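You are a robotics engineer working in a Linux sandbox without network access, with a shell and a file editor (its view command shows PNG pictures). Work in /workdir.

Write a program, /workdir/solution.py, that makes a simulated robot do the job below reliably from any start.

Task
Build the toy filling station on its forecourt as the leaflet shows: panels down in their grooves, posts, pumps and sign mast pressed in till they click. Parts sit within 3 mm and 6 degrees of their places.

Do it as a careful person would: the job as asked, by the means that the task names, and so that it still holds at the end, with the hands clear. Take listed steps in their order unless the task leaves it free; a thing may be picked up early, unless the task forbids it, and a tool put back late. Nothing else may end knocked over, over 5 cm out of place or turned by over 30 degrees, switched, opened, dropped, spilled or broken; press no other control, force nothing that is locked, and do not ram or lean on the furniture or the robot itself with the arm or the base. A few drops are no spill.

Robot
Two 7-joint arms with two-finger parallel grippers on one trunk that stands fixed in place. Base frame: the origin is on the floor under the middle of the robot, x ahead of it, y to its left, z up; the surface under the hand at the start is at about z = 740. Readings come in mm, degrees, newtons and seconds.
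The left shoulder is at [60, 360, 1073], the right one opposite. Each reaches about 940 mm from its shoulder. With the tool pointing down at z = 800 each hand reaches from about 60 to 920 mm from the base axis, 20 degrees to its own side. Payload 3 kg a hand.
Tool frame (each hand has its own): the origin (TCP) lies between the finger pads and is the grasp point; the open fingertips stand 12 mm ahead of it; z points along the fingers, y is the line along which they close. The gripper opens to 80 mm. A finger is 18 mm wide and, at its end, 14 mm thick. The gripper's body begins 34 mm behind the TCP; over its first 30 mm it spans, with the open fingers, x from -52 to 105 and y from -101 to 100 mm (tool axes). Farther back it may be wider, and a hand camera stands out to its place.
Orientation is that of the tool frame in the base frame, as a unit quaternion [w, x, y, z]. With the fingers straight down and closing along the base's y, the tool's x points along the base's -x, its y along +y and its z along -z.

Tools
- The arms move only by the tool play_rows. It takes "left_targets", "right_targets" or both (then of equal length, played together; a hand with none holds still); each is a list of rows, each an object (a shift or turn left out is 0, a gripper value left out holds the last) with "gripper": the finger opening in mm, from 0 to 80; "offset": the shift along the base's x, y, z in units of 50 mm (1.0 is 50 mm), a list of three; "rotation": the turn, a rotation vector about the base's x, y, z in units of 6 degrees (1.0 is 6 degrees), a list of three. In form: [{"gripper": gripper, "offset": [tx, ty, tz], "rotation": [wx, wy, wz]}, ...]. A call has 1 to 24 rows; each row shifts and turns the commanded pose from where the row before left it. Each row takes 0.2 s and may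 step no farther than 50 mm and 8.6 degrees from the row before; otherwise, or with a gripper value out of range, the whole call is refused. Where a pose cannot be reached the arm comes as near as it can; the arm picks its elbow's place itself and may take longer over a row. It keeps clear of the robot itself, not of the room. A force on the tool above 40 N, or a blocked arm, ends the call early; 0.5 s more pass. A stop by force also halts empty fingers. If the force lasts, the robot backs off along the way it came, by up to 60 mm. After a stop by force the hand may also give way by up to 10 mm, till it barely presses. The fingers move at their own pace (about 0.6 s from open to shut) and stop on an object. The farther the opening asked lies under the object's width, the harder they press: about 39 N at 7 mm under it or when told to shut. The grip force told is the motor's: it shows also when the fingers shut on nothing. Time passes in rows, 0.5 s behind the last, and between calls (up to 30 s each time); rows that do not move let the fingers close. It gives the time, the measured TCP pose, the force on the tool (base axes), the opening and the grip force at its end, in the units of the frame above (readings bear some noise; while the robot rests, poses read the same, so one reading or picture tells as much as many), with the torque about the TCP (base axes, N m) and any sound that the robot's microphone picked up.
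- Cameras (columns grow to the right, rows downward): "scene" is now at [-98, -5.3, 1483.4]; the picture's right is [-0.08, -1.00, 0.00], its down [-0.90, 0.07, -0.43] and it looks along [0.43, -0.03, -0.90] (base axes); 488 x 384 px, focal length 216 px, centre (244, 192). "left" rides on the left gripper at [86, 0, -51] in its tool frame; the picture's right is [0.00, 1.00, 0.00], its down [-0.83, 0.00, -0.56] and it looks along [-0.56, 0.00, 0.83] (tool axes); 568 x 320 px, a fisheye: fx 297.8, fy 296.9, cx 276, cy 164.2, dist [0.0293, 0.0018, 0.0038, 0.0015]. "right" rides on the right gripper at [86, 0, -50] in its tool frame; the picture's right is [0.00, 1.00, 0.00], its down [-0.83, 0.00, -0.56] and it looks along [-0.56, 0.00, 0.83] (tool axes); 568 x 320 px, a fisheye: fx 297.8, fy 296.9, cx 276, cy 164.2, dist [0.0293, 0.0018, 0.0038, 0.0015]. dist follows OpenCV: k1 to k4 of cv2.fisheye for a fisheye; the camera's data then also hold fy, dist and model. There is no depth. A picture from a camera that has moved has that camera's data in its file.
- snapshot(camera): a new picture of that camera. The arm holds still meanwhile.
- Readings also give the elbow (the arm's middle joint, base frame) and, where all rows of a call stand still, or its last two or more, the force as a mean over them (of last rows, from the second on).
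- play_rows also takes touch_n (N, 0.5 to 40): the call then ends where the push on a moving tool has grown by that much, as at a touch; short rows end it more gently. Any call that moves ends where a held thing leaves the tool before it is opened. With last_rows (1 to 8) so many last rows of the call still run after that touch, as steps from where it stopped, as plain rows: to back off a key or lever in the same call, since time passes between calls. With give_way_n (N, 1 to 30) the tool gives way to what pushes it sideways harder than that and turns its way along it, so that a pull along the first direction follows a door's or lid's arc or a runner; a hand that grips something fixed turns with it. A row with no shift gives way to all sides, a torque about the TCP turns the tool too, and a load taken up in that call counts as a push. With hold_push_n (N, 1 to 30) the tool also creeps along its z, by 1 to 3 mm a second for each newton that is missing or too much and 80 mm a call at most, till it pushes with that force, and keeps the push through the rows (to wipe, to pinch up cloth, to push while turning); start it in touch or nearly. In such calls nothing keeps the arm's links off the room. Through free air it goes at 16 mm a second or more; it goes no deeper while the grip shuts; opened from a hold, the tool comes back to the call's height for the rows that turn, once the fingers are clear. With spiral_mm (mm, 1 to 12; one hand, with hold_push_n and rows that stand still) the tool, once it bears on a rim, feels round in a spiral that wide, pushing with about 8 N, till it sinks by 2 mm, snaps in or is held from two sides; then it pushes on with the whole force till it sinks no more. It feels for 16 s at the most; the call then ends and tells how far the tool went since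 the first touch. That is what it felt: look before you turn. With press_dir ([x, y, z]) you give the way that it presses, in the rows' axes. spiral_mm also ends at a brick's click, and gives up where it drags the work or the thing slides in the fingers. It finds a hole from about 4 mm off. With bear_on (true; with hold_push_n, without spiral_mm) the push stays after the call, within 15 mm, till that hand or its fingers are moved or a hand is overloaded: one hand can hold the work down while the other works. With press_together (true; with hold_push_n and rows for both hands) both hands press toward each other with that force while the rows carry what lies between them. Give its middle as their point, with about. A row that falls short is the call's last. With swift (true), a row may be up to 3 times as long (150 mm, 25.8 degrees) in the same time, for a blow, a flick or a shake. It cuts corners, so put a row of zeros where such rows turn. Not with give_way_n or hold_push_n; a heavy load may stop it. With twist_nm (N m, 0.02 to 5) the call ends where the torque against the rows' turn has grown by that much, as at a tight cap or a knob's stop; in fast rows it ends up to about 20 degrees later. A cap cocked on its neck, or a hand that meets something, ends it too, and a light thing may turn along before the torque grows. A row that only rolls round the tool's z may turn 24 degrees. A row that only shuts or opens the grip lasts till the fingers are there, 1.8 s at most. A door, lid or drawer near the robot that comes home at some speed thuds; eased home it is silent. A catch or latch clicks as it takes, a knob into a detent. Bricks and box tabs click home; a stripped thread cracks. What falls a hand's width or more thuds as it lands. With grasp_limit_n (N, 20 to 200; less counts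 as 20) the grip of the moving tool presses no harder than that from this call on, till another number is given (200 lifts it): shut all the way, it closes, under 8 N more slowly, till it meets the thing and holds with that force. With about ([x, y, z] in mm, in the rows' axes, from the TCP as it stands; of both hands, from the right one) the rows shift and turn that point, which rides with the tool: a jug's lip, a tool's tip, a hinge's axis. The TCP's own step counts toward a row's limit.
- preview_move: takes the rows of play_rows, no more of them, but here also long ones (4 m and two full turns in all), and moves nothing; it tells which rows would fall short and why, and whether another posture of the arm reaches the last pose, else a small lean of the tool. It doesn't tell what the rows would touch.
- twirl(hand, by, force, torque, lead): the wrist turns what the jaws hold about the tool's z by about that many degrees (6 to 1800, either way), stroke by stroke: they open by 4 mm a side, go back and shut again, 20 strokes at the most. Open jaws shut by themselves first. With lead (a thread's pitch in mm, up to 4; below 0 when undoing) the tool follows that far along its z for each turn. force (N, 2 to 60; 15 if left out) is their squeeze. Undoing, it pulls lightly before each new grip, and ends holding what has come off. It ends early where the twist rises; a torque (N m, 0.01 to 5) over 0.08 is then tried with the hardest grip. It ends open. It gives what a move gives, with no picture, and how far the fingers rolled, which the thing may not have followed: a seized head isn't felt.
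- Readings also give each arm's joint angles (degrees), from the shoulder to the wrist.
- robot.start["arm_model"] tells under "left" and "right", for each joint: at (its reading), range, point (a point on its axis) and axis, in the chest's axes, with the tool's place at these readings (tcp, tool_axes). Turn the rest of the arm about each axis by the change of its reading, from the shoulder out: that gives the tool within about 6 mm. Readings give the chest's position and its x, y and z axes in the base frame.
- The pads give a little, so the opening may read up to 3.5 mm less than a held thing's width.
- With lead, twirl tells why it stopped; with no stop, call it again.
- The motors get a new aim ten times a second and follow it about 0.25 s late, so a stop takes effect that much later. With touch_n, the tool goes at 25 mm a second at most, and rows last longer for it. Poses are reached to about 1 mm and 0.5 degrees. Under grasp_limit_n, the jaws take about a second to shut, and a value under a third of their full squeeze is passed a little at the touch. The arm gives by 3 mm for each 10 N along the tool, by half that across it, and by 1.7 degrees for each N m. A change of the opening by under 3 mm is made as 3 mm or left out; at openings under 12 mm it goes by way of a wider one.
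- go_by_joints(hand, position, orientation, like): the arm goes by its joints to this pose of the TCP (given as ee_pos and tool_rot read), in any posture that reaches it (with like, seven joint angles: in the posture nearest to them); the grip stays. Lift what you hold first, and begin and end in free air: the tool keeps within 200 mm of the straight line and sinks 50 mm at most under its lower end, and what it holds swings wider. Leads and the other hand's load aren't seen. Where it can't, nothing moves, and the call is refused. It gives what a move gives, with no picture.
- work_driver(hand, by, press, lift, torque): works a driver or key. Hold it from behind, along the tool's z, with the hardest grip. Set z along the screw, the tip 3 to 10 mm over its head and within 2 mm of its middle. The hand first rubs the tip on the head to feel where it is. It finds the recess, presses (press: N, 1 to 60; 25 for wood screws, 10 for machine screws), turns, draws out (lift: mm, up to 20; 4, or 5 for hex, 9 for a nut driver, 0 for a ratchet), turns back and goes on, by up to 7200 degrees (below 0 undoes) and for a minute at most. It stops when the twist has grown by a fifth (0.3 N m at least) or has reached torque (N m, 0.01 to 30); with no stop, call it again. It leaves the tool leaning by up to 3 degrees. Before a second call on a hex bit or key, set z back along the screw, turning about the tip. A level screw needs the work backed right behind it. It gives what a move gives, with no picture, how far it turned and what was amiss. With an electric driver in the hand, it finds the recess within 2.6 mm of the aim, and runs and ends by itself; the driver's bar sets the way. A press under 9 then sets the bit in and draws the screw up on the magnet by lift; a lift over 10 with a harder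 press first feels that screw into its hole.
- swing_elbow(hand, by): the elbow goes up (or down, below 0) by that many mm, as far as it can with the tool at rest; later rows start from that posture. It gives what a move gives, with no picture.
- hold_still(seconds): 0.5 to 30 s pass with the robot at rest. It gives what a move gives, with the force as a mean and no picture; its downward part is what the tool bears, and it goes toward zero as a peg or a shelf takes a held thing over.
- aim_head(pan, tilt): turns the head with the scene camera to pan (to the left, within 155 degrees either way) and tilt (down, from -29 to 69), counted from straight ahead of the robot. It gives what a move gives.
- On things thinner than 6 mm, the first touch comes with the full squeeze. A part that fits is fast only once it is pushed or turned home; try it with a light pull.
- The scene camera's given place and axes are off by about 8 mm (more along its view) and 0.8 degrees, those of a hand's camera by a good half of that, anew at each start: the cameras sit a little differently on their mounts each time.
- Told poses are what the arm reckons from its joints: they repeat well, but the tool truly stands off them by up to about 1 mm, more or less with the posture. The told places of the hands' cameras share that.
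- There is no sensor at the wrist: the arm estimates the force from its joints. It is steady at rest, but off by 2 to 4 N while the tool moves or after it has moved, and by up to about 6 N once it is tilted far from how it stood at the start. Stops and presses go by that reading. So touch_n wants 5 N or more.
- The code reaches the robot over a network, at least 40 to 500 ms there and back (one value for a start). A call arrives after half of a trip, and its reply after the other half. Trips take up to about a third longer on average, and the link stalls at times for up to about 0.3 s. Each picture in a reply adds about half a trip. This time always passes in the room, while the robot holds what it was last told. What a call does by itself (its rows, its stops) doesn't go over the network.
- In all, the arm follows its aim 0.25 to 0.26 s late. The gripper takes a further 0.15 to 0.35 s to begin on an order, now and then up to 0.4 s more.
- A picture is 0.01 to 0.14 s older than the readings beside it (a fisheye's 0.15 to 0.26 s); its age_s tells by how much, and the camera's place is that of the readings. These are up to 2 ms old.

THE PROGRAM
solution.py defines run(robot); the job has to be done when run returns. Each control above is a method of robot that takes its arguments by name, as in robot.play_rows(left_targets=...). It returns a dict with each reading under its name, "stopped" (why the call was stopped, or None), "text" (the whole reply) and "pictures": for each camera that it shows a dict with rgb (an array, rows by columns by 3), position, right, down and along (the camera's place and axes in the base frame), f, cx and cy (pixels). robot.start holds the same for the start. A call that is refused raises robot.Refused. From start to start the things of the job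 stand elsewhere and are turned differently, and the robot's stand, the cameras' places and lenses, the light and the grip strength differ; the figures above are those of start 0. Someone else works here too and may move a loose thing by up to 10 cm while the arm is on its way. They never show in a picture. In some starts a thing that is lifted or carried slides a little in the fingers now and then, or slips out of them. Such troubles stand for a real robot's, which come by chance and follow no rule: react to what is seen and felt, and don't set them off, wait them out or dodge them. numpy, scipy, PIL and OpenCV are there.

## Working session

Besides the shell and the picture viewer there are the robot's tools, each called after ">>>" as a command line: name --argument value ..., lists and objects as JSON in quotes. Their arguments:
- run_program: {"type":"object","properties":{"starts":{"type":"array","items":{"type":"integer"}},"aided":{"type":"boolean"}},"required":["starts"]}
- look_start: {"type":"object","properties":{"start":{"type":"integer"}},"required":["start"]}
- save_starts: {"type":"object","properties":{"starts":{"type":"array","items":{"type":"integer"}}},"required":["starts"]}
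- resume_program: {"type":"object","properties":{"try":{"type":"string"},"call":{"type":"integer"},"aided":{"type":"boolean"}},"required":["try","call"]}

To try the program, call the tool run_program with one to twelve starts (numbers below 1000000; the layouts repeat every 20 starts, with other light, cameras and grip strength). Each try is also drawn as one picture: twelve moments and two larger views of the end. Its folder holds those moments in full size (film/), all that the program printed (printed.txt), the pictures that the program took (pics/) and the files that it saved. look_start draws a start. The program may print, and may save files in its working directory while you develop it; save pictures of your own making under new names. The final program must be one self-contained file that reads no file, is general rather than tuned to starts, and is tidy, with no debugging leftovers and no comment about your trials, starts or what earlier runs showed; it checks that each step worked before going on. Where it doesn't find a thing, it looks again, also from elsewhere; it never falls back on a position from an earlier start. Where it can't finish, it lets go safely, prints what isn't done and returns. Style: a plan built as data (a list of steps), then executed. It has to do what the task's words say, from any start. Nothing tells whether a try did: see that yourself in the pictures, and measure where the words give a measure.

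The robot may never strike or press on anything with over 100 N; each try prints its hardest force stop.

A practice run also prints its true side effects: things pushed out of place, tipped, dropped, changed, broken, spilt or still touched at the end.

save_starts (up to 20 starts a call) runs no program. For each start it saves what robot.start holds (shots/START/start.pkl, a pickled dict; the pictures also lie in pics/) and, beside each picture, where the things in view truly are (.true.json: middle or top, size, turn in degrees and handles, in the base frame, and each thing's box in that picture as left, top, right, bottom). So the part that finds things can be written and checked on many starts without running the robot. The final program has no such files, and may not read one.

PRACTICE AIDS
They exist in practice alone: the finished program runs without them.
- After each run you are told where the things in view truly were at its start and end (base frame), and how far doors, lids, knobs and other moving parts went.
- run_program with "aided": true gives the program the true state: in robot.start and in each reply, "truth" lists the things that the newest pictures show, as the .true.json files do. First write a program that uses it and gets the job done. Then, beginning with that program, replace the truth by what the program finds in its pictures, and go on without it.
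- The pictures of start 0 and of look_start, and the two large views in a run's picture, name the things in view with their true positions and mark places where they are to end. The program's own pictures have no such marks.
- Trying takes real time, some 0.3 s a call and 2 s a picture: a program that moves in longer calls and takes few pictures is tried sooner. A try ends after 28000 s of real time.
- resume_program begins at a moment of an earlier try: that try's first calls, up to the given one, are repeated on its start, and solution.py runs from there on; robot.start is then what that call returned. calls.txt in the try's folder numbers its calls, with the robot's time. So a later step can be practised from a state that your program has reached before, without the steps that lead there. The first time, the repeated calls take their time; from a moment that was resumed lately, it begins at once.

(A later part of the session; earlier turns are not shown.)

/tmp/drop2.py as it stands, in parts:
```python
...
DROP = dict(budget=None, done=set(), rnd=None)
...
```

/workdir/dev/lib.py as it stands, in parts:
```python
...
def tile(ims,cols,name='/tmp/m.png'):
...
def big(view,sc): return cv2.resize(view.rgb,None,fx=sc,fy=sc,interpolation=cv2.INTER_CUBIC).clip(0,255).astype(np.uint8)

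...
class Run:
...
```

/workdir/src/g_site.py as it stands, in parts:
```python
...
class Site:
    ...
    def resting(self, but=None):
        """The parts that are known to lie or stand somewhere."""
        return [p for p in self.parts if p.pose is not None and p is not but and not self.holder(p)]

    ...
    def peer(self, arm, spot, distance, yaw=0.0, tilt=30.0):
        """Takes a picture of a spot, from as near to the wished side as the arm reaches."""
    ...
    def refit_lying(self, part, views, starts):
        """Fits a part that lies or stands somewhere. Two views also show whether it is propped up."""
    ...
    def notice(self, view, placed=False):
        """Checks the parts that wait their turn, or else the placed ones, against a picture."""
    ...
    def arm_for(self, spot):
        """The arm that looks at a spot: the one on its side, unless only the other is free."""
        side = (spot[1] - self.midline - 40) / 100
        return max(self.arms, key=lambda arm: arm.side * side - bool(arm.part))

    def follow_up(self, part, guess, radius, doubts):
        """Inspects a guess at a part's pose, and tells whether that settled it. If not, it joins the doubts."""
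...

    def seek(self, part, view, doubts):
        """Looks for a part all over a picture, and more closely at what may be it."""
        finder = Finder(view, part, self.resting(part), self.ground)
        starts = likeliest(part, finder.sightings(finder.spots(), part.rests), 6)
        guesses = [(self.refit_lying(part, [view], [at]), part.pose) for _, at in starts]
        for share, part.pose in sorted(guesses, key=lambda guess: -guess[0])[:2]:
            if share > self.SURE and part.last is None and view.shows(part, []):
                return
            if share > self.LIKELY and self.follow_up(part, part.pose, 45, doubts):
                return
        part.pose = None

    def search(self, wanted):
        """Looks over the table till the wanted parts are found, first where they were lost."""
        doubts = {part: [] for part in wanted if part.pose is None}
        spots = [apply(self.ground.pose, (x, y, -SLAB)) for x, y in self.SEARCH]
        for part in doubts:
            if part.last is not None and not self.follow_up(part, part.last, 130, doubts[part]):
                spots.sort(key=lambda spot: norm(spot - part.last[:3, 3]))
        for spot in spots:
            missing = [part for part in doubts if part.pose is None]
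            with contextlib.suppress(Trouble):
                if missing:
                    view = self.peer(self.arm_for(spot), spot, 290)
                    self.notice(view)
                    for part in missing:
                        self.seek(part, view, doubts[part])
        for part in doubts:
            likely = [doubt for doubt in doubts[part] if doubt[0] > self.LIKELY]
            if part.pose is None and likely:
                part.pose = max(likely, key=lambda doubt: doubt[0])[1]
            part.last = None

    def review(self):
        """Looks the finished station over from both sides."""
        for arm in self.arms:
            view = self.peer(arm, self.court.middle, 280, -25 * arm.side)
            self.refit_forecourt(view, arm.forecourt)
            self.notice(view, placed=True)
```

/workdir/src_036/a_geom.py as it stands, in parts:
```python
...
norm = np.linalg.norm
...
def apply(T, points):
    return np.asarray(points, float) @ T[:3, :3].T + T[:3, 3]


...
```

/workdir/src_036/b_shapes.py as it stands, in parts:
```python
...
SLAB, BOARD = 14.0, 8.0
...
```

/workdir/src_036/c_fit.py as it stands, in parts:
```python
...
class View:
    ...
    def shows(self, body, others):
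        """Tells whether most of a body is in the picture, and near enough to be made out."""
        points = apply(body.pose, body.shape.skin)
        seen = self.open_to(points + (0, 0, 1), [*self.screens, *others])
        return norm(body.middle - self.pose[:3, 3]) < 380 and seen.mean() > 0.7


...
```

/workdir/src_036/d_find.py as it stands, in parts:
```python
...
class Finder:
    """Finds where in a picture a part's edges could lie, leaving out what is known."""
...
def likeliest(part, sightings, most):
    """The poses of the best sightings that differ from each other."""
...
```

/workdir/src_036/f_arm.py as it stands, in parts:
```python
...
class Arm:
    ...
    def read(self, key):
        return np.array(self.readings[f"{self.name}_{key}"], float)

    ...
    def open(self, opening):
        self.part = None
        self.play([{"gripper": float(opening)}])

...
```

>>> run_program --starts '[603,604,605,606,607,609,612,613]' --aided true

```text
start 603: the program ran to its end; ended at 1079 s after 690 calls; force stops 0; side effects: none; picture: runs/041_start603/film.png
truly, at the start (base frame, mm): red door panel middle [500.0, 150.0, 782.0], turned -90.0 degrees; blue window panel middle [500.0, 250.0, 782.0], turned -90.0 degrees; yellow wall panel middle [585.0, 150.0, 782.0], turned -90.0 degrees; red shop roof middle [626.0, -449.0, 762.0], turned -21.0 degrees; black toy ramp middle [326.0, -241.0, 758.0], turned 21.0 degrees; grooved post middle [410.0, 125.0, 792.0], turned -90.0 degrees; grooved post middle [410.0, 180.0, 792.0], turned -90.0 degrees; grooved post middle [410.0, 235.0, 792.0], turned -90.0 degrees; grooved post middle [410.0, 290.0, 792.0], turned -90.0 degrees; red toy fuel pump middle [609.0, -243.0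, 758.0], turned -122.0 degrees; green toy fuel pump middle [419.0, -253.0, 758.0], turned -76.0 degrees; yellow sign mast middle [540.0, -280.0, 755.0], turned 140.0 degrees; toy forecourt middle [505.0, -66.0, 755.0], turned -90.0 degrees; filling station kit board middle [490.0, -80.0, 752.0], turned -90.0 degrees; filling station leaflet middle [799.0, 20.0, 873.0], turned -89.0 degrees
truly, at the end (base frame, mm): red door panel middle [509.0, 7.0, 796.0], turned -90.0 degrees; blue window panel middle [545.0, 43.0, 796.0], turned 0.0 degrees; yellow wall panel middle [582.0, 7.0, 796.0], turned -90.0 degrees; red shop roof middle [546.0, 7.0, 846.0], turned 90.0 degrees; black toy ramp middle [464.0, -202.0, 758.0], turned -90.0 degrees; grooved post middle [582.0, 43.0, 796.0], turned -90.0 degrees; grooved post middle [582.0, -29.0, 796.0], turned -90.0 degrees; grooved post middle [510.0, 43.0, 796.0], turned -90.0 degrees; grooved post middle [510.0, -29.0, 796.0], turned -90.0 degrees; red toy fuel pump middle [528.0, -89.0, 784.0], turned -90.0 degrees; green toy fuel pump middle [528.0, -145.0, 784.0], turned 90.0 degrees; yellow sign mast middle [578.0, -145.0, 805.0], turned -90.0 degrees; blue plug middle [537.0, 612.0, 746.0], turned -90.0 degrees; blue lead middle [420.0, 635.0, 742.0]; red t-shirt middle [783.0, 402.0, 772.0], its own corners (two of the hem, then the upper outer ends) [[704.0, 397.0, 741.0], [776.0, 406.0, 741.0], [832.0, 303.0, 741.0], [728.0, 478.0, 741.0]], the middle of its top edge [866.0, 380.0, 745.0], 20% lying open; blue plug middle [537.0, 658.0, 746.0], turned -90.0 degrees
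The filling station is built.
calls 690 cpu 111 wall 1059

start 604: the program ran to its end; ended at 1067 s after 645 calls; force stops 0; side effects: none; picture: runs/041_start604/film.png
truly, at the start (base frame, mm): red door panel middle [500.0, 200.0, 782.0], turned -90.0 degrees; blue window panel middle [500.0, 300.0, 782.0], turned -90.0 degrees; yellow wall panel middle [585.0, 200.0, 782.0], turned -90.0 degrees; red shop roof middle [552.0, -426.0, 762.0], turned 14.0 degrees; black toy ramp middle [360.0, -260.0, 758.0], turned 97.0 degrees; grooved post middle [410.0, 175.0, 792.0], turned -90.0 degrees; grooved post middle [410.0, 230.0, 792.0], turned -90.0 degrees; grooved post middle [410.0, 285.0, 792.0], turned -90.0 degrees; grooved post middle [410.0, 340.0, 792.0], turned -90.0 degrees; red toy fuel pump middle [336.0, -138.0, 758.0], turned 95.0 degrees; green toy fuel pump middle [553.0, -205.0, 758.0], turned -86.0 degrees; yellow sign mast middle [454.0, -191.0, 755.0], turned -134.0 degrees; toy forecourt middle [505.0, -16.0, 755.0], turned -90.0 degrees; filling station kit board middle [490.0, -30.0, 752.0], turned -90.0 degrees; filling station leaflet middle [800.0, -83.0, 873.0], turned -83.0 degrees
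truly, at the end (base frame, mm): red door panel middle [509.0, 55.0, 796.0], turned -90.0 degrees; blue window panel middle [545.0, 91.0, 796.0], turned 0.0 degrees; yellow wall panel middle [581.0, 55.0, 796.0], turned -90.0 degrees; red shop roof middle [546.0, 55.0, 846.0], turned 90.0 degrees; black toy ramp middle [463.0, -153.0, 758.0], turned -90.0 degrees; grooved post middle [581.0, 91.0, 796.0], turned -90.0 degrees; grooved post middle [581.0, 19.0, 796.0], turned -90.0 degrees; grooved post middle [509.0, 91.0, 796.0], turned -90.0 degrees; grooved post middle [509.0, 19.0, 796.0], turned -90.0 degrees; red toy fuel pump middle [527.0, -41.0, 784.0], turned 90.0 degrees; green toy fuel pump middle [527.0, -97.0, 784.0], turned -90.0 degrees; yellow sign mast middle [577.0, -97.0, 805.0], turned 90.0 degrees; blue plug middle [537.0, 662.0, 746.0], turned -90.0 degrees; blue lead middle [421.0, 685.0, 742.0]; blue plug middle [537.0, 708.0, 746.0], turned -90.0 degrees; red t-shirt middle [783.0, 451.0, 772.0], its own corners (two of the hem, then the upper outer ends) [[704.0, 446.0, 741.0], [776.0, 456.0, 741.0], [832.0, 353.0, 741.0], [728.0, 528.0, 741.0]], the middle of its top edge [866.0, 429.0, 745.0], 20% lying open
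The filling station is built.
calls 645 cpu 102 wall 1041

start 605: the program ran to its end; ended at 1160 s after 673 calls; force stops 0; side effects: none; picture: runs/041_start605/film.png
truly, at the start (base frame, mm): red door panel middle [500.0, 250.0, 782.0], turned -90.0 degrees; blue window panel middle [500.0, 350.0, 782.0], turned -90.0 degrees; yellow wall panel middle [585.0, 250.0, 782.0], turned -90.0 degrees; red shop roof middle [638.0, -340.0, 762.0], turned -68.0 degrees; black toy ramp middle [512.0, -269.0, 758.0], turned 173.0 degrees; grooved post middle [410.0, 225.0, 792.0], turned -90.0 degrees; grooved post middle [410.0, 280.0, 792.0], turned -90.0 degrees; grooved post middle [410.0, 335.0, 792.0], turned -90.0 degrees; grooved post middle [410.0, 390.0, 792.0], turned -90.0 degrees; red toy fuel pump middle [330.0, 55.0, 758.0], turned -39.0 degrees; green toy fuel pump middle [550.0, -128.0, 758.0], turned 68.0 degrees; yellow sign mast middle [430.0, -282.0, 755.0], turned 167.0 degrees; filling station leaflet middle [827.0, 78.0, 873.0], turned -104.0 degrees; toy forecourt middle [505.0, 34.0, 755.0], turned -90.0 degrees; filling station kit board middle [490.0, 20.0, 752.0], turned -90.0 degrees; red t-shirt middle [783.0, 501.0, 772.0], its own corners (two of the hem, then the upper outer ends) [[704.0, 496.0, 741.0], [776.0, 506.0, 741.0], [832.0, 403.0, 741.0], [728.0, 578.0, 741.0]], the middle of its top edge [866.0, 479.0, 745.0], 20% lying open
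truly, at the end (base frame, mm): red door panel middle [510.0, 105.0, 797.0], turned -90.0 degrees; blue window panel middle [546.0, 141.0, 796.0], turned 0.0 degrees; yellow wall panel middle [582.0, 105.0, 796.0], turned -90.0 degrees; red shop roof middle [546.0, 105.0, 846.0], turned -90.0 degrees; black toy ramp middle [463.0, -104.0, 758.0], turned -90.0 degrees; grooved post middle [582.0, 141.0, 796.0], turned -90.0 degrees; grooved post middle [582.0, 69.0, 796.0], turned -90.0 degrees; grooved post middle [510.0, 141.0, 796.0], turned -90.0 degrees; grooved post middle [510.0, 69.0, 796.0], turned -90.0 degrees; red toy fuel pump middle [528.0, 9.0, 784.0], turned 90.0 degrees; green toy fuel pump middle [528.0, -47.0, 784.0], turned -90.0 degrees; yellow sign mast middle [578.0, -47.0, 805.0], turned -90.0 degrees; blue plug middle [537.0, 712.0, 746.0], turned -90.0 degrees; blue lead middle [421.0, 735.0, 742.0]; blue plug middle [537.0, 758.0, 746.0], turned -90.0 degrees; red t-shirt middle [783.0, 501.0, 772.0], its own corners (two of the hem, then the upper outer ends) [[704.0, 496.0, 741.0], [776.0, 506.0, 741.0], [832.0, 403.0, 741.0], [728.0, 578.0, 741.0]], the middle of its top edge [866.0, 479.0, 745.0], 20% lying open
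The filling station is built.
calls 673 cpu 95 wall 1102

start 606: the program ran to its end; ended at 1067 s after 631 calls; force stops 0; side effects: none; picture: runs/041_start606/film.png
truly, at the start (base frame, mm): red door panel middle [500.0, 150.0, 782.0], turned -90.0 degrees; blue window panel middle [500.0, 250.0, 782.0], turned -90.0 degrees; yellow wall panel middle [585.0, 150.0, 782.0], turned -90.0 degrees; red shop roof middle [618.0, -455.0, 762.0], turned -116.0 degrees; black toy ramp middle [365.0, -79.0, 758.0], turned 97.0 degrees; grooved post middle [410.0, 125.0, 792.0], turned -90.0 degrees; grooved post middle [410.0, 180.0, 792.0], turned -90.0 degrees; grooved post middle [410.0, 235.0, 792.0], turned -90.0 degrees; grooved post middle [410.0, 290.0, 792.0], turned -90.0 degrees; red toy fuel pump middle [493.0, -367.0, 758.0], turned 127.0 degrees; green toy fuel pump middle [380.0, -204.0, 758.0], turned 77.0 degrees; yellow sign mast middle [327.0, -160.0, 757.0], turned -93.0 degrees; toy forecourt middle [505.0, -66.0, 755.0], turned -90.0 degrees; filling station kit board middle [490.0, -80.0, 752.0], turned -90.0 degrees; filling station leaflet middle [794.0, -70.0, 873.0], turned -89.0 degrees
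truly, at the end (base frame, mm): red door panel middle [509.0, 6.0, 796.0], turned -90.0 degrees; blue window panel middle [545.0, 43.0, 796.0], turned 0.0 degrees; yellow wall panel middle [581.0, 6.0, 796.0], turned -90.0 degrees; red shop roof middle [546.0, 6.0, 846.0], turned -90.0 degrees; black toy ramp middle [464.0, -203.0, 758.0], turned -90.0 degrees; grooved post middle [581.0, 43.0, 796.0], turned -90.0 degrees; grooved post middle [581.0, -29.0, 796.0], turned -90.0 degrees; grooved post middle [509.0, 43.0, 796.0], turned -91.0 degrees; grooved post middle [509.0, -29.0, 795.0], turned -90.0 degrees; red toy fuel pump middle [527.0, -89.0, 784.0], turned -90.0 degrees; green toy fuel pump middle [527.0, -145.0, 784.0], turned -90.0 degrees; yellow sign mast middle [577.0, -145.0, 805.0], turned -90.0 degrees; blue lead middle [420.0, 635.0, 742.0]; red t-shirt middle [783.0, 402.0, 772.0], its own corners (two of the hem, then the upper outer ends) [[704.0, 397.0, 741.0], [776.0, 406.0, 741.0], [832.0, 303.0, 741.0], [728.0, 478.0, 741.0]], the middle of its top edge [866.0, 380.0, 745.0], 20% lying open
The filling station is built.
calls 631 cpu 123 wall 997

start 607: the program ran to its end; ended at 1598 s after 861 calls; force stops 0; side effects: none; picture: runs/041_start607/film.png
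truly, at the start (base frame, mm): red door panel middle [450.0, 300.0, 782.0], turned -90.0 degrees; blue window panel middle [450.0, 400.0, 782.0], turned -90.0 degrees; yellow wall panel middle [535.0, 300.0, 782.0], turned -90.0 degrees; red shop roof middle [615.0, -303.0, 762.0], turned 135.0 degrees; black toy ramp middle [344.0, -99.0, 758.0], turned -59.0 degrees; grooved post middle [360.0, 275.0, 792.0], turned -90.0 degrees; grooved post middle [360.0, 330.0, 792.0], turned -90.0 degrees; grooved post middle [360.0, 385.0, 792.0], turned -90.0 degrees; grooved post middle [360.0, 440.0, 792.0], turned -90.0 degrees; red toy fuel pump middle [316.0, 80.0, 758.0], turned -107.0 degrees; green toy fuel pump middle [505.0, -172.0, 758.0], turned -97.0 degrees; yellow sign mast middle [560.0, -74.0, 755.0], turned -117.0 degrees; filling station leaflet middle [752.0, 35.0, 873.0], turned -90.0 degrees; red t-shirt middle [733.0, 552.0, 772.0], its own corners (two of the hem, then the upper outer ends) [[654.0, 547.0, 741.0], [726.0, 556.0, 741.0], [782.0, 453.0, 741.0], [678.0, 628.0, 741.0]], the middle of its top edge [816.0, 530.0, 745.0], 20% lying open; toy forecourt middle [455.0, 84.0, 755.0], turned -90.0 degrees; filling station kit board middle [440.0, 70.0, 752.0], turned -90.0 degrees
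truly, at the end (base frame, mm): red door panel middle [459.0, 156.0, 796.0], turned -90.0 degrees; blue window panel middle [495.0, 192.0, 796.0], turned 0.0 degrees; yellow wall panel middle [531.0, 155.0, 797.0], turned -90.0 degrees; red shop roof middle [495.0, 155.0, 846.0], turned 90.0 degrees; black toy ramp middle [412.0, -53.0, 758.0], turned -90.0 degrees; grooved post middle [531.0, 192.0, 796.0], turned 90.0 degrees; grooved post middle [531.0, 120.0, 796.0], turned -90.0 degrees; grooved post middle [459.0, 192.0, 796.0], turned -90.0 degrees; grooved post middle [459.0, 120.0, 796.0], turned -90.0 degrees; red toy fuel pump middle [477.0, 60.0, 784.0], turned -90.0 degrees; green toy fuel pump middle [477.0, 4.0, 784.0], turned 90.0 degrees; yellow sign mast middle [527.0, 4.0, 805.0], turned -90.0 degrees; blue plug middle [487.0, 762.0, 746.0], turned -90.0 degrees; red t-shirt middle [733.0, 552.0, 772.0], its own corners (two of the hem, then the upper outer ends) [[654.0, 547.0, 741.0], [726.0, 556.0, 741.0], [782.0, 453.0, 741.0], [678.0, 628.0, 741.0]], the middle of its top edge [816.0, 530.0, 745.0], 20% lying open; blue lead middle [370.0, 785.0, 742.0]; blue plug middle [487.0, 808.0, 746.0], turned -90.0 degrees
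The filling station is built.
calls 861 cpu 148 wall 1382

start 609: the program ran to its end; ended at 1121 s after 688 calls; force stops 0; side effects: none; picture: runs/041_start609/film.png
truly, at the start (base frame, mm): red door panel middle [500.0, 300.0, 782.0], turned -90.0 degrees; blue window panel middle [500.0, 400.0, 782.0], turned -90.0 degrees; yellow wall panel middle [585.0, 300.0, 782.0], turned -90.0 degrees; red shop roof middle [457.0, -341.0, 762.0], turned -6.0 degrees; black toy ramp middle [497.0, -185.0, 758.0], turned -61.0 degrees; grooved post middle [410.0, 275.0, 792.0], turned -90.0 degrees; grooved post middle [410.0, 330.0, 792.0], turned -90.0 degrees; grooved post middle [410.0, 385.0, 792.0], turned -90.0 degrees; grooved post middle [410.0, 440.0, 792.0], turned -90.0 degrees; red toy fuel pump middle [323.0, 5.0, 758.0], turned 36.0 degrees; green toy fuel pump middle [516.0, -100.0, 758.0], turned 69.0 degrees; yellow sign mast middle [574.0, -220.0, 755.0], turned -84.0 degrees; toy forecourt middle [505.0, 84.0, 755.0], turned -90.0 degrees; filling station kit board middle [490.0, 70.0, 752.0], turned -90.0 degrees; filling station leaflet middle [803.0, 81.0, 873.0], turned -93.0 degrees; red t-shirt middle [783.0, 552.0, 772.0], its own corners (two of the hem, then the upper outer ends) [[704.0, 547.0, 741.0], [776.0, 556.0, 741.0], [832.0, 453.0, 741.0], [728.0, 628.0, 741.0]], the middle of its top edge [866.0, 530.0, 745.0], 20% lying open
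truly, at the end (base frame, mm): red door panel middle [509.0, 156.0, 796.0], turned -90.0 degrees; blue window panel middle [546.0, 191.0, 796.0], turned 0.0 degrees; yellow wall panel middle [582.0, 155.0, 796.0], turned -90.0 degrees; red shop roof middle [546.0, 155.0, 846.0], turned -90.0 degrees; black toy ramp middle [463.0, -53.0, 758.0], turned -90.0 degrees; grooved post middle [581.0, 192.0, 796.0], turned -90.0 degrees; grooved post middle [582.0, 120.0, 795.0], turned -90.0 degrees; grooved post middle [509.0, 192.0, 796.0], turned -90.0 degrees; grooved post middle [509.0, 120.0, 796.0], turned -90.0 degrees; red toy fuel pump middle [527.0, 60.0, 784.0], turned 90.0 degrees; green toy fuel pump middle [528.0, 4.0, 784.0], turned 90.0 degrees; yellow sign mast middle [578.0, 4.0, 805.0], turned -88.0 degrees; blue lead middle [420.0, 785.0, 742.0]; red t-shirt middle [783.0, 552.0, 772.0], its own corners (two of the hem, then the upper outer ends) [[704.0, 547.0, 741.0], [776.0, 556.0, 741.0], [832.0, 453.0, 741.0], [728.0, 628.0, 741.0]], the middle of its top edge [866.0, 530.0, 745.0], 20% lying open
The filling station is built.
calls 688 cpu 116 wall 1083

start 612: the program ran to its end; ended at 1738 s after 964 calls; force stops 0; side effects: none; picture: runs/041_start612/film.png
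truly, at the start (base frame, mm): red door panel middle [600.0, 250.0, 782.0], turned -90.0 degrees; blue window panel middle [600.0, 350.0, 782.0], turned -90.0 degrees; yellow wall panel middle [685.0, 250.0, 782.0], turned -90.0 degrees; red shop roof middle [585.0, -355.0, 762.0], turned 91.0 degrees; black toy ramp middle [438.0, 0.0, 758.0], turned -120.0 degrees; grooved post middle [510.0, 225.0, 792.0], turned -90.0 degrees; grooved post middle [510.0, 280.0, 792.0], turned -90.0 degrees; grooved post middle [510.0, 335.0, 792.0], turned -90.0 degrees; grooved post middle [510.0, 390.0, 792.0], turned -90.0 degrees; red toy fuel pump middle [458.0, -192.0, 758.0], turned -34.0 degrees; green toy fuel pump middle [436.0, -130.0, 758.0], turned 110.0 degrees; yellow sign mast middle [517.0, -175.0, 755.0], turned 66.0 degrees; toy forecourt middle [605.0, 34.0, 755.0], turned -90.0 degrees; filling station kit board middle [590.0, 20.0, 752.0], turned -90.0 degrees
truly, at the end (base frame, mm): red door panel middle [609.0, 106.0, 797.0], turned -90.0 degrees; blue window panel middle [477.0, 51.0, 750.0], turned 172.0 degrees; yellow wall panel middle [681.0, 106.0, 796.0], turned -90.0 degrees; red shop roof middle [645.0, 106.0, 846.0], turned 90.0 degrees; black toy ramp middle [564.0, -103.0, 758.0], turned -90.0 degrees; grooved post middle [681.0, 143.0, 796.0], turned -90.0 degrees; grooved post middle [681.0, 71.0, 796.0], turned 0.0 degrees; grooved post middle [609.0, 143.0, 796.0], turned 180.0 degrees; grooved post middle [609.0, 71.0, 796.0], turned -90.0 degrees; red toy fuel pump middle [627.0, 11.0, 784.0], turned -90.0 degrees; green toy fuel pump middle [627.0, -45.0, 784.0], turned -90.0 degrees; yellow sign mast middle [677.0, -45.0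, 805.0], turned -90.0 degrees; blue lead middle [520.0, 735.0, 742.0]
Not done: blue window
calls 964 cpu 275 wall 1595

start 613: the program ran to its end; ended at 1469 s after 859 calls; force stops 0; side effects: none; picture: runs/041_start613/film.png
truly, at the start (base frame, mm): red door panel middle [450.0, 200.0, 782.0], turned -90.0 degrees; blue window panel middle [450.0, 300.0, 782.0], turned -90.0 degrees; yellow wall panel middle [535.0, 200.0, 782.0], turned -90.0 degrees; red shop roof middle [513.0, -456.0, 762.0], turned 75.0 degrees; black toy ramp middle [337.0, -193.0, 758.0], turned -77.0 degrees; grooved post middle [360.0, 175.0, 792.0], turned -90.0 degrees; grooved post middle [360.0, 230.0, 792.0], turned -90.0 degrees; grooved post middle [360.0, 285.0, 792.0], turned -90.0 degrees; grooved post middle [360.0, 340.0, 792.0], turned -90.0 degrees; red toy fuel pump middle [313.0, -70.0, 758.0], turned 155.0 degrees; green toy fuel pump middle [477.0, -291.0, 758.0], turned -47.0 degrees; yellow sign mast middle [396.0, -275.0, 755.0], turned 110.0 degrees; toy forecourt middle [455.0, -16.0, 755.0], turned -90.0 degrees; filling station kit board middle [440.0, -30.0, 752.0], turned -90.0 degrees; filling station leaflet middle [768.0, 51.0, 873.0], turned -94.0 degrees; red t-shirt middle [733.0, 451.0, 772.0], its own corners (two of the hem, then the upper outer ends) [[654.0, 446.0, 741.0], [726.0, 456.0, 741.0], [782.0, 353.0, 741.0], [678.0, 528.0, 741.0]], the middle of its top edge [816.0, 429.0, 745.0], 20% lying open
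truly, at the end (base frame, mm): red door panel middle [460.0, 55.0, 796.0], turned -90.0 degrees; blue window panel middle [496.0, 91.0, 796.0], turned 0.0 degrees; yellow wall panel middle [532.0, 55.0, 796.0], turned -90.0 degrees; red shop roof middle [496.0, 55.0, 846.0], turned 90.0 degrees; black toy ramp middle [414.0, -154.0, 758.0], turned -90.0 degrees; grooved post middle [531.0, 91.0, 796.0], turned -90.0 degrees; grooved post middle [531.0, 19.0, 796.0], turned -90.0 degrees; grooved post middle [459.0, 92.0, 796.0], turned -90.0 degrees; grooved post middle [459.0, 20.0, 796.0], turned 180.0 degrees; red toy fuel pump middle [477.0, -40.0, 784.0], turned 90.0 degrees; green toy fuel pump middle [477.0, -96.0, 784.0], turned -90.0 degrees; yellow sign mast middle [527.0, -97.0, 805.0], turned -90.0 degrees; blue plug middle [487.0, 662.0, 746.0], turned -90.0 degrees; red t-shirt middle [733.0, 451.0, 772.0], its own corners (two of the hem, then the upper outer ends) [[654.0, 446.0, 741.0], [726.0, 456.0, 741.0], [782.0, 353.0, 741.0], [678.0, 528.0, 741.0]], the middle of its top edge [816.0, 429.0, 745.0], 20% lying open; blue lead middle [371.0, 685.0, 742.0]; blue plug middle [487.0, 708.0, 746.0], turned -90.0 degrees
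The filling station is built.
calls 859 cpu 200 wall 1323
```

```bash
cd /workdir; grep -c "FORCED DROP" runs/041_*/trace.txt | tr '\n' ' '; echo; grep -h "^[a-z0-9 ]*: " runs/041_*/trace.txt | sort | uniq -c; grep -h "follow_board\|calibrate" runs/041_start60[37]/trace.txt | cut -c1-150; awk '/^== blue/{on=1} /^== red door/{on=0} on' runs/041_start612/trace.txt | grep -v "push h\|vantage\|heard=snap" | cut -c1-170 | head -90
```

```text
runs/041_start603/trace.txt:5 runs/041_start604/trace.txt:3 runs/041_start605/trace.txt:4 runs/041_start606/trace.txt:3 runs/041_start607/trace.txt:5 runs/041_start609/trace.txt:5 runs/041_start612/trace.txt:6 runs/041_start613/trace.txt:3 
      6 blue window: it slipped out of the fingers
      3 green pump: it slipped out of the fingers
      4 post 1: it slipped out of the fingers
      3 post 2: it slipped out of the fingers
      3 post 3: it slipped out of the fingers
      2 post 4: it slipped out of the fingers
      3 ramp: it slipped out of the fingers
      2 red pump: it slipped out of the fingers
      3 roof: it slipped out of the fingers
      6 sign mast: it slipped out of the fingers
      2 yellow wall: it slipped out of the fingers
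   [32] calibrate left [ 1.14  2.65 -5.53  0.31 -0.31 -0.14] [506.45 -58.81 761.42   0.21  -0.12 -89.96]
   [55] calibrate right [ 3.36  2.41 -8.22  0.75 -0.27  0.33] [505.86 -60.1  761.55  -0.    -0.02 -90.04]
   [154] follow_board [506.45 -58.81 761.42   0.21  -0.12 -89.96]
   [270] follow_board [506.45 -58.81 761.42   0.21  -0.12 -89.96]
   [396] follow_board [506.45 -58.81 761.42   0.21  -0.12 -89.96]
   [408] follow_board [506.45 -58.81 761.42   0.21  -0.12 -89.96]
   [462] follow_board [506.45 -58.81 761.42   0.21  -0.12 -89.96]
   [592] follow_board [506.45 -58.81 761.42   0.21  -0.12 -89.96]
   [32] calibrate left [-1.92  1.53  6.26 -0.71 -0.22 -0.02] [454.8   90.18 760.51   0.12  -0.   -89.99]
   [55] calibrate right [-1.39  1.13 -0.62  0.3   0.41  0.3 ] [454.    90.33 761.31  -0.09   0.12 -89.97]
   [96] follow_board [454.8   90.18 760.51   0.12  -0.   -89.99]
   [184] follow_board [454.8   90.18 760.51   0.12  -0.   -89.99]
   [347] follow_board [454.8   90.18 760.51   0.12  -0.   -89.99]
   [369] follow_board [454.8   90.18 760.51   0.12  -0.   -89.99]
   [399] follow_board [454.8   90.18 760.51   0.12  -0.   -89.99]
   [502] follow_board [454.8   90.18 760.51   0.12  -0.   -89.99]
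   [579] follow_board [454.8   90.18 760.51   0.12  -0.   -89.99]
   [663] follow_board [454.8   90.18 760.51   0.12  -0.   -89.99]
   [746] follow_board [454.8   90.18 760.51   0.12  -0.   -89.99]
== blue window 1065.7
   [572] refit_lying sign mast 0.60 v=1 n=1 [ 518. -175.  755.] err 1 tilt 90/90 d=307
   [572] refit_lying sign mast 0.61 v=1 n=5 [ 517. -175.  755.] err 1 tilt 90/90 d=307
   [572] refit_lying blue window 0.00 v=1 n=1 [470.  38. 750.] err 15 tilt 90/70 d=434
   [572] refit_lying blue window 0.00 v=1 n=1 [470.  38. 750.] err 15 tilt 90/70 d=434
   [572] refit_lying blue window 0.00 v=1 n=1 [473.  37. 750.] err 14 tilt 90/70 d=433
   [572] refit_lying blue window 0.00 v=1 n=1 [473.  37. 750.] err 14 tilt 90/70 d=433
   [572] refit_lying blue window 0.00 v=1 n=1 [469.  41. 750.] err 17 tilt 90/70 d=437
   [572] refit_lying blue window 0.00 v=1 n=1 [467.  38. 750.] err 17 tilt 90/70 d=436
   [575] refit_lying sign mast 0.53 v=1 n=1 [ 517. -175.  755.] err 0 tilt 90/90 d=292
   [575] refit_lying sign mast 0.53 v=1 n=5 [ 517. -175.  755.] err 0 tilt 90/90 d=292
   [575] refit_lying ramp 0.62 v=1 n=5 [438.  -1. 758.] err 0 tilt 1/0 d=373
   [575] refit_lying blue window 0.32 v=1 n=1 [479.  54. 750.] err 24 tilt 90/70 d=417
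   [575] refit_lying blue window 0.32 v=1 n=1 [479.  54. 750.] err 24 tilt 90/70 d=417
   [575] refit_lying blue window 0.00 v=1 n=1 [479.  35. 750.] err 13 tilt 90/70 d=403
   [575] refit_lying blue window 0.00 v=1 n=1 [477.  35. 750.] err 13 tilt 90/70 d=403
   [575] refit_lying blue window 0.16 v=1 n=1 [476.  52. 750.] err 23 tilt 90/70 d=415
   [575] refit_lying blue window 0.30 v=1 n=1 [477.  53. 750.] err 24 tilt 90/70 d=416
   [578] refit_lying ramp 0.42 v=1 n=1 [438.  -1. 758.] err 1 tilt 1/0 d=275
   [578] refit_lying ramp 0.43 v=1 n=5 [438.  -1. 758.] err 1 tilt 1/0 d=275
   [578] refit_lying blue window 0.00 v=1 n=1 [478.  33. 750.] err 12 tilt 90/70 d=286
   [578] refit_lying blue window 0.00 v=1 n=1 [480.  31. 750.] err 13 tilt 90/70 d=286
   [578] refit_lying blue window 0.00 v=1 n=1 [480.  33. 750.] err 13 tilt 90/70 d=286
   [578] refit_lying blue window 0.00 v=1 n=1 [480.  33. 750.] err 13 tilt 90/70 d=286
   [578] refit_lying blue window 0.00 v=1 n=1 [478.  31. 750.] err 13 tilt 90/70 d=286
   [578] refit_lying blue window 0.00 v=1 n=1 [480.  35. 750.] err 13 tilt 90/70 d=286
   [583] refit_lying blue window 0.00 v=1 n=1 [475.  27. 750.] err 14 tilt 90/70 d=401
   [583] refit_lying blue window 0.00 v=1 n=1 [475.  27. 750.] err 14 tilt 90/70 d=401
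   [583] refit_lying blue window 0.00 v=1 n=1 [470.  29. 750.] err 15 tilt 90/70 d=401
   [583] refit_lying blue window 0.00 v=1 n=1 [471.  33. 750.] err 14 tilt 90/70 d=398
   [583] refit_lying blue window 0.00 v=1 n=1 [469.  23. 750.] err 18 tilt 90/70 d=405
   [583] refit_lying blue window 0.00 v=1 n=1 [471.  19. 750.] err 19 tilt 90/70 d=407
   [591] refit_lying sign mast 0.52 v=1 n=1 [ 517. -175.  755.] err 1 tilt 90/90 d=379
   [591] refit_lying sign mast 0.53 v=1 n=5 [ 517. -175.  755.] err 1 tilt 90/90 d=379
   [596] refit_lying blue window 0.00 v=1 n=1 [477.  28. 750.] err 13 tilt 90/70 d=393
   [596] refit_lying blue window 0.00 v=1 n=1 [482.  27. 750.] err 14 tilt 90/70 d=394
   [596] refit_lying blue window 0.00 v=1 n=1 [483.  10. 750.] err 27 tilt 90/70 d=406
   [596] refit_lying blue window 0.00 v=1 n=1 [482.  31. 750.] err 13 tilt 90/70 d=392
   [596] refit_lying blue window 0.00 v=1 n=1 [477.  31. 750.] err 13 tilt 90/70 d=391
   [596] refit_lying blue window 0.00 v=1 n=1 [480.  14. 750.] err 23 tilt 90/70 d=403
   [599] refit_lying blue window 0.40 v=1 n=1 [751. 768. 742.] err 784 tilt 90/70 d=457
   [599] refit_lying blue window 0.23 v=1 n=1 [746. 763. 742.] err 778 tilt 90/70 d=452
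   [599] refit_lying blue window 0.39 v=1 n=1 [753. 771. 742.] err 789 tilt 90/70 d=460
   [599] refit_lying blue window 0.30 v=1 n=1 [619. 742. 742.] err 723 tilt 90/70 d=403
   [599] refit_lying blue window 0.30 v=1 n=1 [619. 742. 742.] err 723 tilt 90/70 d=403
   [599] refit_lying blue window 0.26 v=1 n=1 [744. 738. 742.] err 754 tilt 90/70 d=435
   [619] refit_lying ramp 0.54 v=1 n=1 [437.  -0. 758.] err 1 tilt 1/0 d=325
   [619] refit_lying ramp 0.54 v=1 n=5 [437.  -0. 758.] err 1 tilt 1/0 d=325
   [619] refit_lying blue window 0.00 v=1 n=1 [484.  31. 750.] err 14 tilt 90/70 d=346
   [619] refit_lying blue window 0.00 v=1 n=1 [484.  29. 750.] err 15 tilt 90/70 d=346
   [619] refit_lying blue window 0.00 v=1 n=1 [481.  29. 750.] err 14 tilt 90/70 d=345
   [619] refit_lying blue window 0.00 v=1 n=1 [483.  38. 750.] err 15 tilt 90/70 d=344
   [619] refit_lying blue window 0.00 v=1 n=1 [484.  27. 750.] err 16 tilt 90/70 d=347
   [619] refit_lying blue window 0.00 v=1 n=1 [484.  31. 750.] err 14 tilt 90/70 d=346
STEP FAILED blue window
```

```bash
cd /workdir && grep -n "^==\|STEP F" runs/041_start612/trace.txt | tr '\n' ';'; echo; awk '/^== blue/{on++} /^== red door/{on=9} on==1' runs/041_start612/trace.txt | head -0; grep -n "blue window" runs/041_start612/trace.txt | cut -c1-140 | head -40
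```

```text
52:== post 1 114.2;71:== post 2 225.2;90:== post 3 367.4;217:== post 4 797.2;293:== yellow wall 1016.7;300:== blue window 1065.7;354:STEP FAILED blue window;355:== red door 1177.9;362:== roof 1223.6;377:== sign mast 1316.0;395:== red pump 1458.5;408:== green pump 1562.4;423:== ramp 1662.5;
101:   [259] refit_lying blue window 0.58 v=1 n=1 [604. 351. 782.] err 2 tilt 1/4 d=268
102:   [259] refit_lying blue window 0.58 v=1 n=5 [603. 351. 782.] err 2 tilt 1/4 d=267
220:   [406] refit_lying blue window 0.00 v=1 n=1 [602. 350. 782.] err 342 tilt 4/70 d=216
221:   [406] refit_lying blue window 0.00 v=1 n=5 [602. 350. 782.] err 342 tilt 4/70 d=216
222:   [406] LOST blue window placed=False
229:   [435] refit_lying blue window 0.00 v=2 n=2 [602. 350. 782.] err 342 tilt 4/70 d=248
230:   [435] refit_lying blue window 0.00 v=2 n=1 [602. 350. 782.] err 342 tilt 4/70 d=248
231:   [438] refit_lying blue window 0.00 v=1 n=1 [474.  26. 750.] err 14 tilt 90/70 d=403
232:   [438] refit_lying blue window 0.00 v=1 n=1 [474.  26. 750.] err 14 tilt 90/70 d=403
233:   [438] refit_lying blue window 0.00 v=1 n=1 [470.  32. 750.] err 14 tilt 90/70 d=400
234:   [438] refit_lying blue window 0.00 v=1 n=1 [473.  19. 750.] err 18 tilt 90/70 d=407
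235:   [438] refit_lying blue window 0.09 v=1 n=1 [468.  24. 750.] err 17 tilt 90/70 d=406
236:   [438] refit_lying blue window 0.00 v=1 n=1 [470.  32. 750.] err 14 tilt 90/70 d=400
237:   [441] refit_lying blue window 0.19 v=1 n=1 [747. 766. 742.] err 782 tilt 90/70 d=454
238:   [441] refit_lying blue window 0.37 v=1 n=1 [748. 760. 742.] err 777 tilt 90/70 d=451
239:   [441] refit_lying blue window 0.38 v=1 n=1 [752. 769. 742.] err 787 tilt 90/70 d=458
240:   [441] refit_lying blue window 0.28 v=1 n=1 [619. 742. 742.] err 724 tilt 90/70 d=403
241:   [441] refit_lying blue window 0.29 v=1 n=1 [619. 742. 742.] err 724 tilt 90/70 d=403
242:   [441] refit_lying blue window 0.26 v=1 n=1 [738. 720. 742.] err 736 tilt 90/70 d=422
243:   [444] refit_lying blue window 0.00 v=1 n=1 [477.  27. 750.] err 14 tilt 90/70 d=394
244:   [444] refit_lying blue window 0.26 v=1 n=1 [478.  30. 750.] err 12 tilt 90/70 d=392
245:   [444] refit_lying blue window 0.00 v=1 n=1 [482.  29. 750.] err 14 tilt 90/70 d=393
246:   [444] refit_lying blue window 0.00 v=1 n=1 [477.  30. 750.] err 13 tilt 90/70 d=392
247:   [444] refit_lying blue window 0.03 v=1 n=1 [479.  25. 750.] err 15 tilt 90/70 d=396
251:   [455] refit_lying blue window 0.00 v=1 n=1 [478.  32. 750.] err 13 tilt 90/70 d=285
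252:   [455] refit_lying blue window 0.00 v=1 n=1 [478.  32. 750.] err 13 tilt 90/70 d=285
253:   [455] refit_lying blue window 0.00 v=1 n=1 [480.  32. 750.] err 13 tilt 90/70 d=285
254:   [455] refit_lying blue window 0.00 v=1 n=1 [480.  30. 750.] err 13 tilt 90/70 d=285
255:   [455] refit_lying blue window 0.00 v=1 n=1 [480.  30. 750.] err 13 tilt 90/70 d=285
256:   [455] refit_lying blue window 0.00 v=1 n=1 [465.  30. 750.] err 17 tilt 90/70 d=284
259:   [460] refit_lying blue window 0.00 v=1 n=1 [484.  31. 750.] err 14 tilt 90/70 d=347
260:   [460] refit_lying blue window 0.00 v=1 n=1 [485.  29. 750.] err 15 tilt 90/70 d=347
261:   [460] refit_lying blue window 0.00 v=1 n=1 [484.  36. 750.] err 15 tilt 90/70 d=346
262:   [460] refit_lying blue window 0.00 v=1 n=1 [485.  26. 750.] err 16 tilt 90/70 d=348
263:   [460] refit_lying blue window 0.00 v=1 n=1 [485.  29. 750.] err 15 tilt 90/70 d=347
264:   [460] refit_lying blue window 0.00 v=1 n=1 [482.  29. 750.] err 14 tilt 90/70 d=346
266:   [468] refit_lying blue window 0.00 v=1 n=1 [471.  36. 750.] err 14 tilt 90/70 d=433
267:   [468] refit_lying blue window 0.00 v=1 n=1 [471.  36. 750.] err 14 tilt 90/70 d=433
268:   [468] refit_lying blue window 0.00 v=1 n=1 [471.  36. 750.] err 14 tilt 90/70 d=433
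269:   [468] refit_lying blue window 0.00 v=1 n=1 [474.  35. 750.] err 13 tilt 90/70 d=431
```

```bash
cd /workdir && sed -n 90,228p runs/041_start612/trace.txt | grep -v "push h\|vantage\|heard=snap\|refit_lying.*v=1" | cut -c1-190; cat > /tmp/v.py <<'E'
exec(open('/workdir/dev/lib.py').read())
R=Run('041_start612')
ims=[]
for n in (455,578):
    site,arm,view=R.site(n); ims.append(np.ascontiguousarray(big(view,2)[::-1,::-1]))
tile(ims,1)
E
python /tmp/v.py
```

```text
== post 3 367.4
   [222] route 0.9s l w16.0 at[ 0.  0. 59.] lean3 yaw-90 c0.1+0.0 -> l w16.0 at[ 0.  0. 59.] lean0 yaw-90 c0.0+0.0 
   [234] FORCED DROP post 3
   [237] LOST post 3 placed=False
post 3: it slipped out of the fingers
   [242] follow_board [604.96  40.59 761.6    0.15   0.   -89.98]
   [250] refit_lying post 3 0.40 v=2 n=8 [542. 339. 767.] err 22 tilt 90/71 d=264
   [250] refit_lying post 3 0.41 v=2 n=7 [555. 345. 784.] err 20 tilt 44/71 d=249
   [256] refit_lying post 3 0.41 v=2 n=7 [564. 345. 774.] err 9 tilt 95/71 d=214
   [256] refit_lying post 3 0.59 v=2 n=7 [563. 340. 772.] err 5 tilt 68/71 d=217
   [262] TURNED OVER in g post 3 0.35 -> 0.53
   [262] TURNED OVER in g post 3 0.53 -> 0.71
   [277] refit_lying post 3 0.17 v=2 n=7 [368. 458. 752.] err 163 tilt 84/0 d=235
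   [277] refit_lying post 3 0.21 v=2 n=7 [369. 460. 752.] err 162 tilt 84/0 d=236
   [300] refit_lying post 3 0.23 v=2 n=7 [627. -25. 769.] err 113 tilt 90/0 d=210
   [300] refit_lying post 3 0.22 v=2 n=7 [627. -25. 769.] err 113 tilt 89/0 d=211
   [320] refit_lying post 3 0.32 v=2 n=7 [853. -56. 748.] err 217 tilt 90/0 d=224
   [320] refit_lying post 3 0.33 v=2 n=7 [851. -56. 751.] err 215 tilt 90/0 d=221
   [320] NO ROUTE
   [320] detour l w16.0 at[ 0. 10. 51.] lean2 yaw9 c0.6+1.3 -> l w16.0 at[ 0. 10. 51.] lean20 yaw-90 c3.0+0.0 [467.05  82.76 765.93]
   [335] play_rows stopped=stopped in row 15 (left hand): the force on the tool changed by as much as was asked; the commanded pose now lies on the row's line, as far along as the tool got h
   [338] LOST post 3 placed=False
   [343] follow_board [604.96  40.59 761.6    0.15   0.   -89.98]
   [351] refit_lying post 3 0.83 v=2 n=7 [467. 103. 756.] err 1 tilt 90/90 d=274
   [351] route 5.7s l w16.0 at[ 0. -6. 14.] lean0 yaw-92 c0.1+0.0 -> r w16.0 at[ 0.  0. 59.] lean0 yaw90 c2.5+0.0 meet [ 585. -130.  929.]
   [361] route 2.2s  -> r w16.0 at[ 0.  0. 59.] lean0 yaw90 c2.5+0.0 meet [ 585. -130.  930.]
   [368] held 0.67/113 moved [-1.43 -0.1   1.86  0.1  -1.44 -0.06] gap 15.6
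   [375] route 0.7s  -> r w16.0 at[ 0.  1. 58.] lean0 yaw90 c2.5+0.0 
   [377] go_by_joints left True [ 430.  440. 1037.] elbow [  -7.1  327.  1391.1]
   [386] held 0.91/58 0.66/144 moved [-1.    0.63  1.09  0.09 -0.77  0.06] gap 16.0
   [400] sits [ 0.16  0.01  0.14  0.07 -0.16 -0.21]
== post 4 797.2
   [400] route 1.3s l w16.0 at[ 0.  0. 59.] lean0 yaw-90 c0.1+0.0 -> l w16.0 at[ 0.  0. 59.] lean0 yaw-90 c0.1+0.0 
   [402] go_by_joints right True [ 430. -360. 1037.] elbow [ -22.7 -337.  1388. ]
   [406] LOST blue window placed=False
   [413] FORCED DROP post 4
   [415] play_rows stopped=None heard=thud
   [416] LOST post 4 placed=False
post 4: it slipped out of the fingers
   [421] follow_board [604.96  40.59 761.6    0.15   0.   -89.98]
   [429] refit_lying post 4 0.74 v=2 n=8 [589. 151. 805.] err 0 tilt 0/0 d=225
(1288, 1140, 3)
```

View /tmp/m.png

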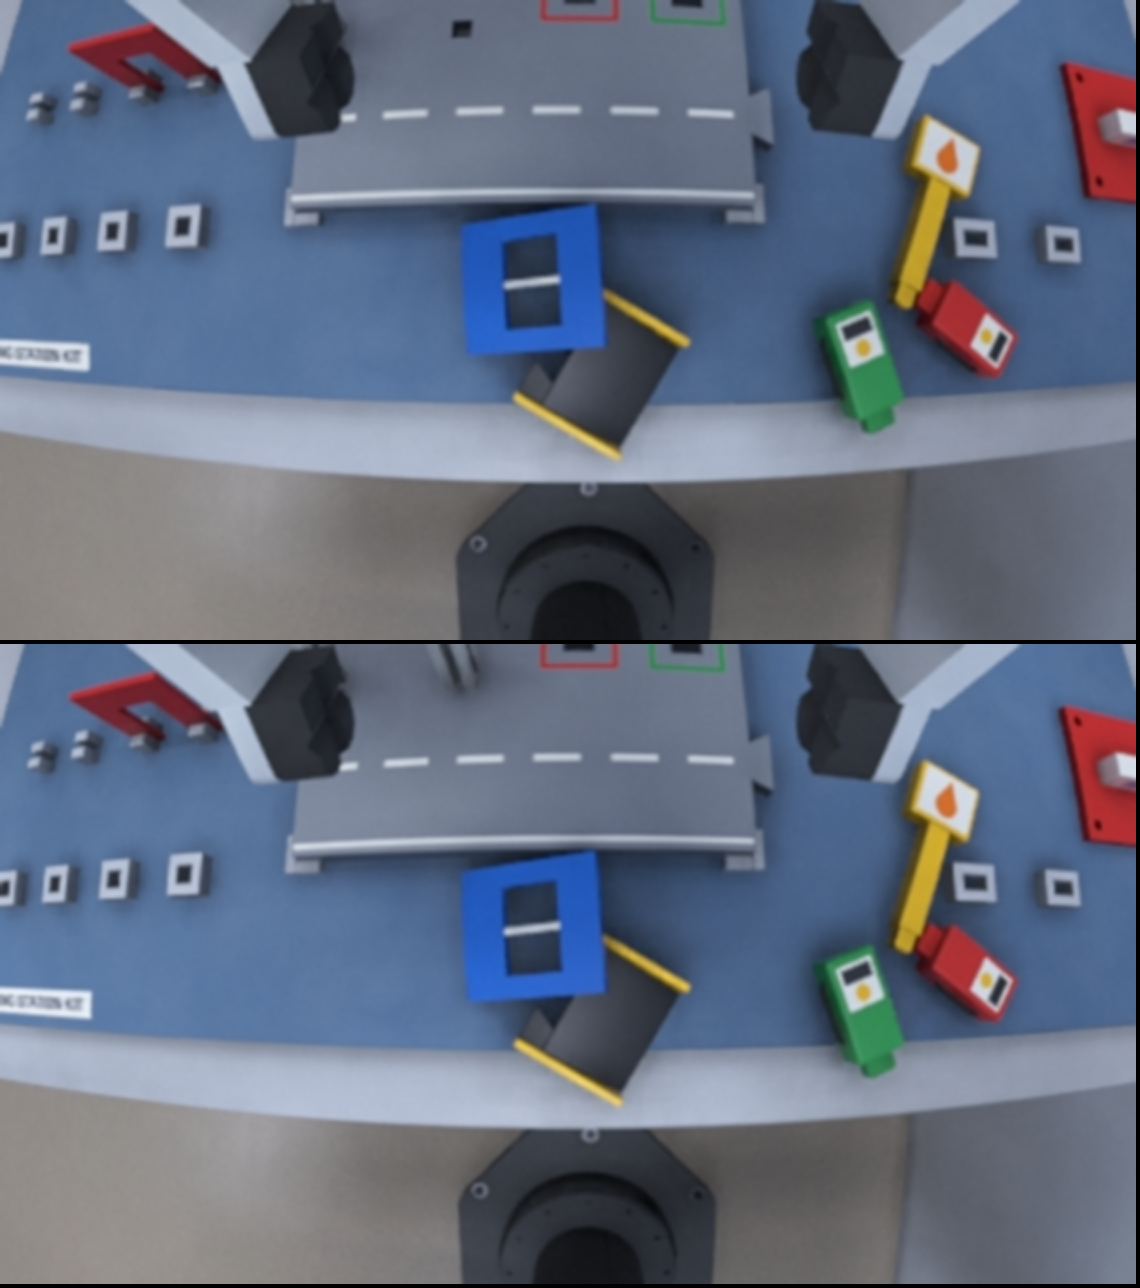

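```bash
cd /workdir && python - <<'E'
p='src/g_site.py'; s=open(p).read()
old=s[s.index('    def seek(self'):s.index('    def review')]
new='''    def seek(self, part, view, doubts):
        """Looks for a part all over a picture, and more closely at what may be it. Gives the sightings."""
        finder = Finder(view, part, self.resting(part), self.ground)
        sightings = finder.sightings(finder.spots(), part.rests)
        guesses = [(self.refit_lying(part, [view], [at]), part.pose) for _, at in likeliest(part, sightings, 6)]
        for share, part.pose in sorted(guesses, key=lambda guess: -guess[0])[:2]:
            if share > self.SURE and part.last is None and view.shows(part, []):
                break
            if share > self.LIKELY and self.follow_up(part, part.pose, 45, doubts):
                break
        else:
            part.pose = None
        return sightings

    def last_resort(self, part, sightings, doubts):
        """Inspects whatever looked most like a missing part, and else settles for the likeliest of the doubts."""
        more = []
        for _, part.last in likeliest(part, sightings, 20):
            if self.follow_up(part, part.last, 45, more):
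                return
        likely = [doubt for doubt in doubts + more if doubt[0] > self.LIKELY]
        part.pose = max(likely, key=lambda doubt: doubt[0])[1] if likely else None

    def search(self, wanted):
        """Looks over the table till the wanted parts are found, first where they were lost."""
        doubts = {part: [] for part in wanted if part.pose is None}
        sightings = {part: [] for part in doubts}
        spots = [apply(self.ground.pose, (x, y, -SLAB)) for x, y in self.SEARCH]
        for part in doubts:
            if part.last is not None and not self.follow_up(part, part.last, 130, doubts[part]):
                spots.sort(key=lambda spot: norm(spot - part.last[:3, 3]))
        for spot in spots:
            missing = [part for part in doubts if part.pose is None]
            with contextlib.suppress(Trouble):
                if missing:
                    view = self.peer(self.arm_for(spot), spot, 290)
                    self.notice(view)
                    for part in missing:
                        sightings[part] += self.seek(part, view, doubts[part])
        for part in doubts:
            if part.pose is None:
                self.last_resort(part, sightings[part], doubts[part])
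            part.last = None

'''
s=s.replace(old,new); open(p,'w').write(s)
E
sed -n 293,301p runs/041_start612/trace.txt | cut -c1-100; cat > /tmp/one.py <<'E'
_ds9 = do_step
def do_step(site, part):
    if part.placed: return True
    _ds9(site, part); return False
E
```

```text
== yellow wall 1016.7
   [533] route 0.4s l w4.0 at[ 0.  0. 60.] lean0 yaw-90 c0.1+0.0 -> l w4.0 at[ 0.  0. 60.] lean0 yaw
   [548] vantage yaw45 lean26 d288
   [553] held 0.97/83 0.79/111 moved [ 0.44  0.12 -0.59  0.1  -0.42 -0.05] gap 3.5
   [557] push h=72.2 nose [ 0.15 -0.15] [-0.05 -0.35  0.22] F [-1.6  0.3  0.3] 
   [558] push h=1.4 nose [-0.11 -0.5 ] [-0.05 -0.35  0.22] F [-1.5  0.  -1.3] 
   [567] sits [ 1.82  0.06 -0.67  0.01  0.54  0.26]
== blue window 1065.7
   [572] refit_lying sign mast 0.60 v=1 n=1 [ 518. -175.  755.] err 1 tilt 90/90 d=307
```

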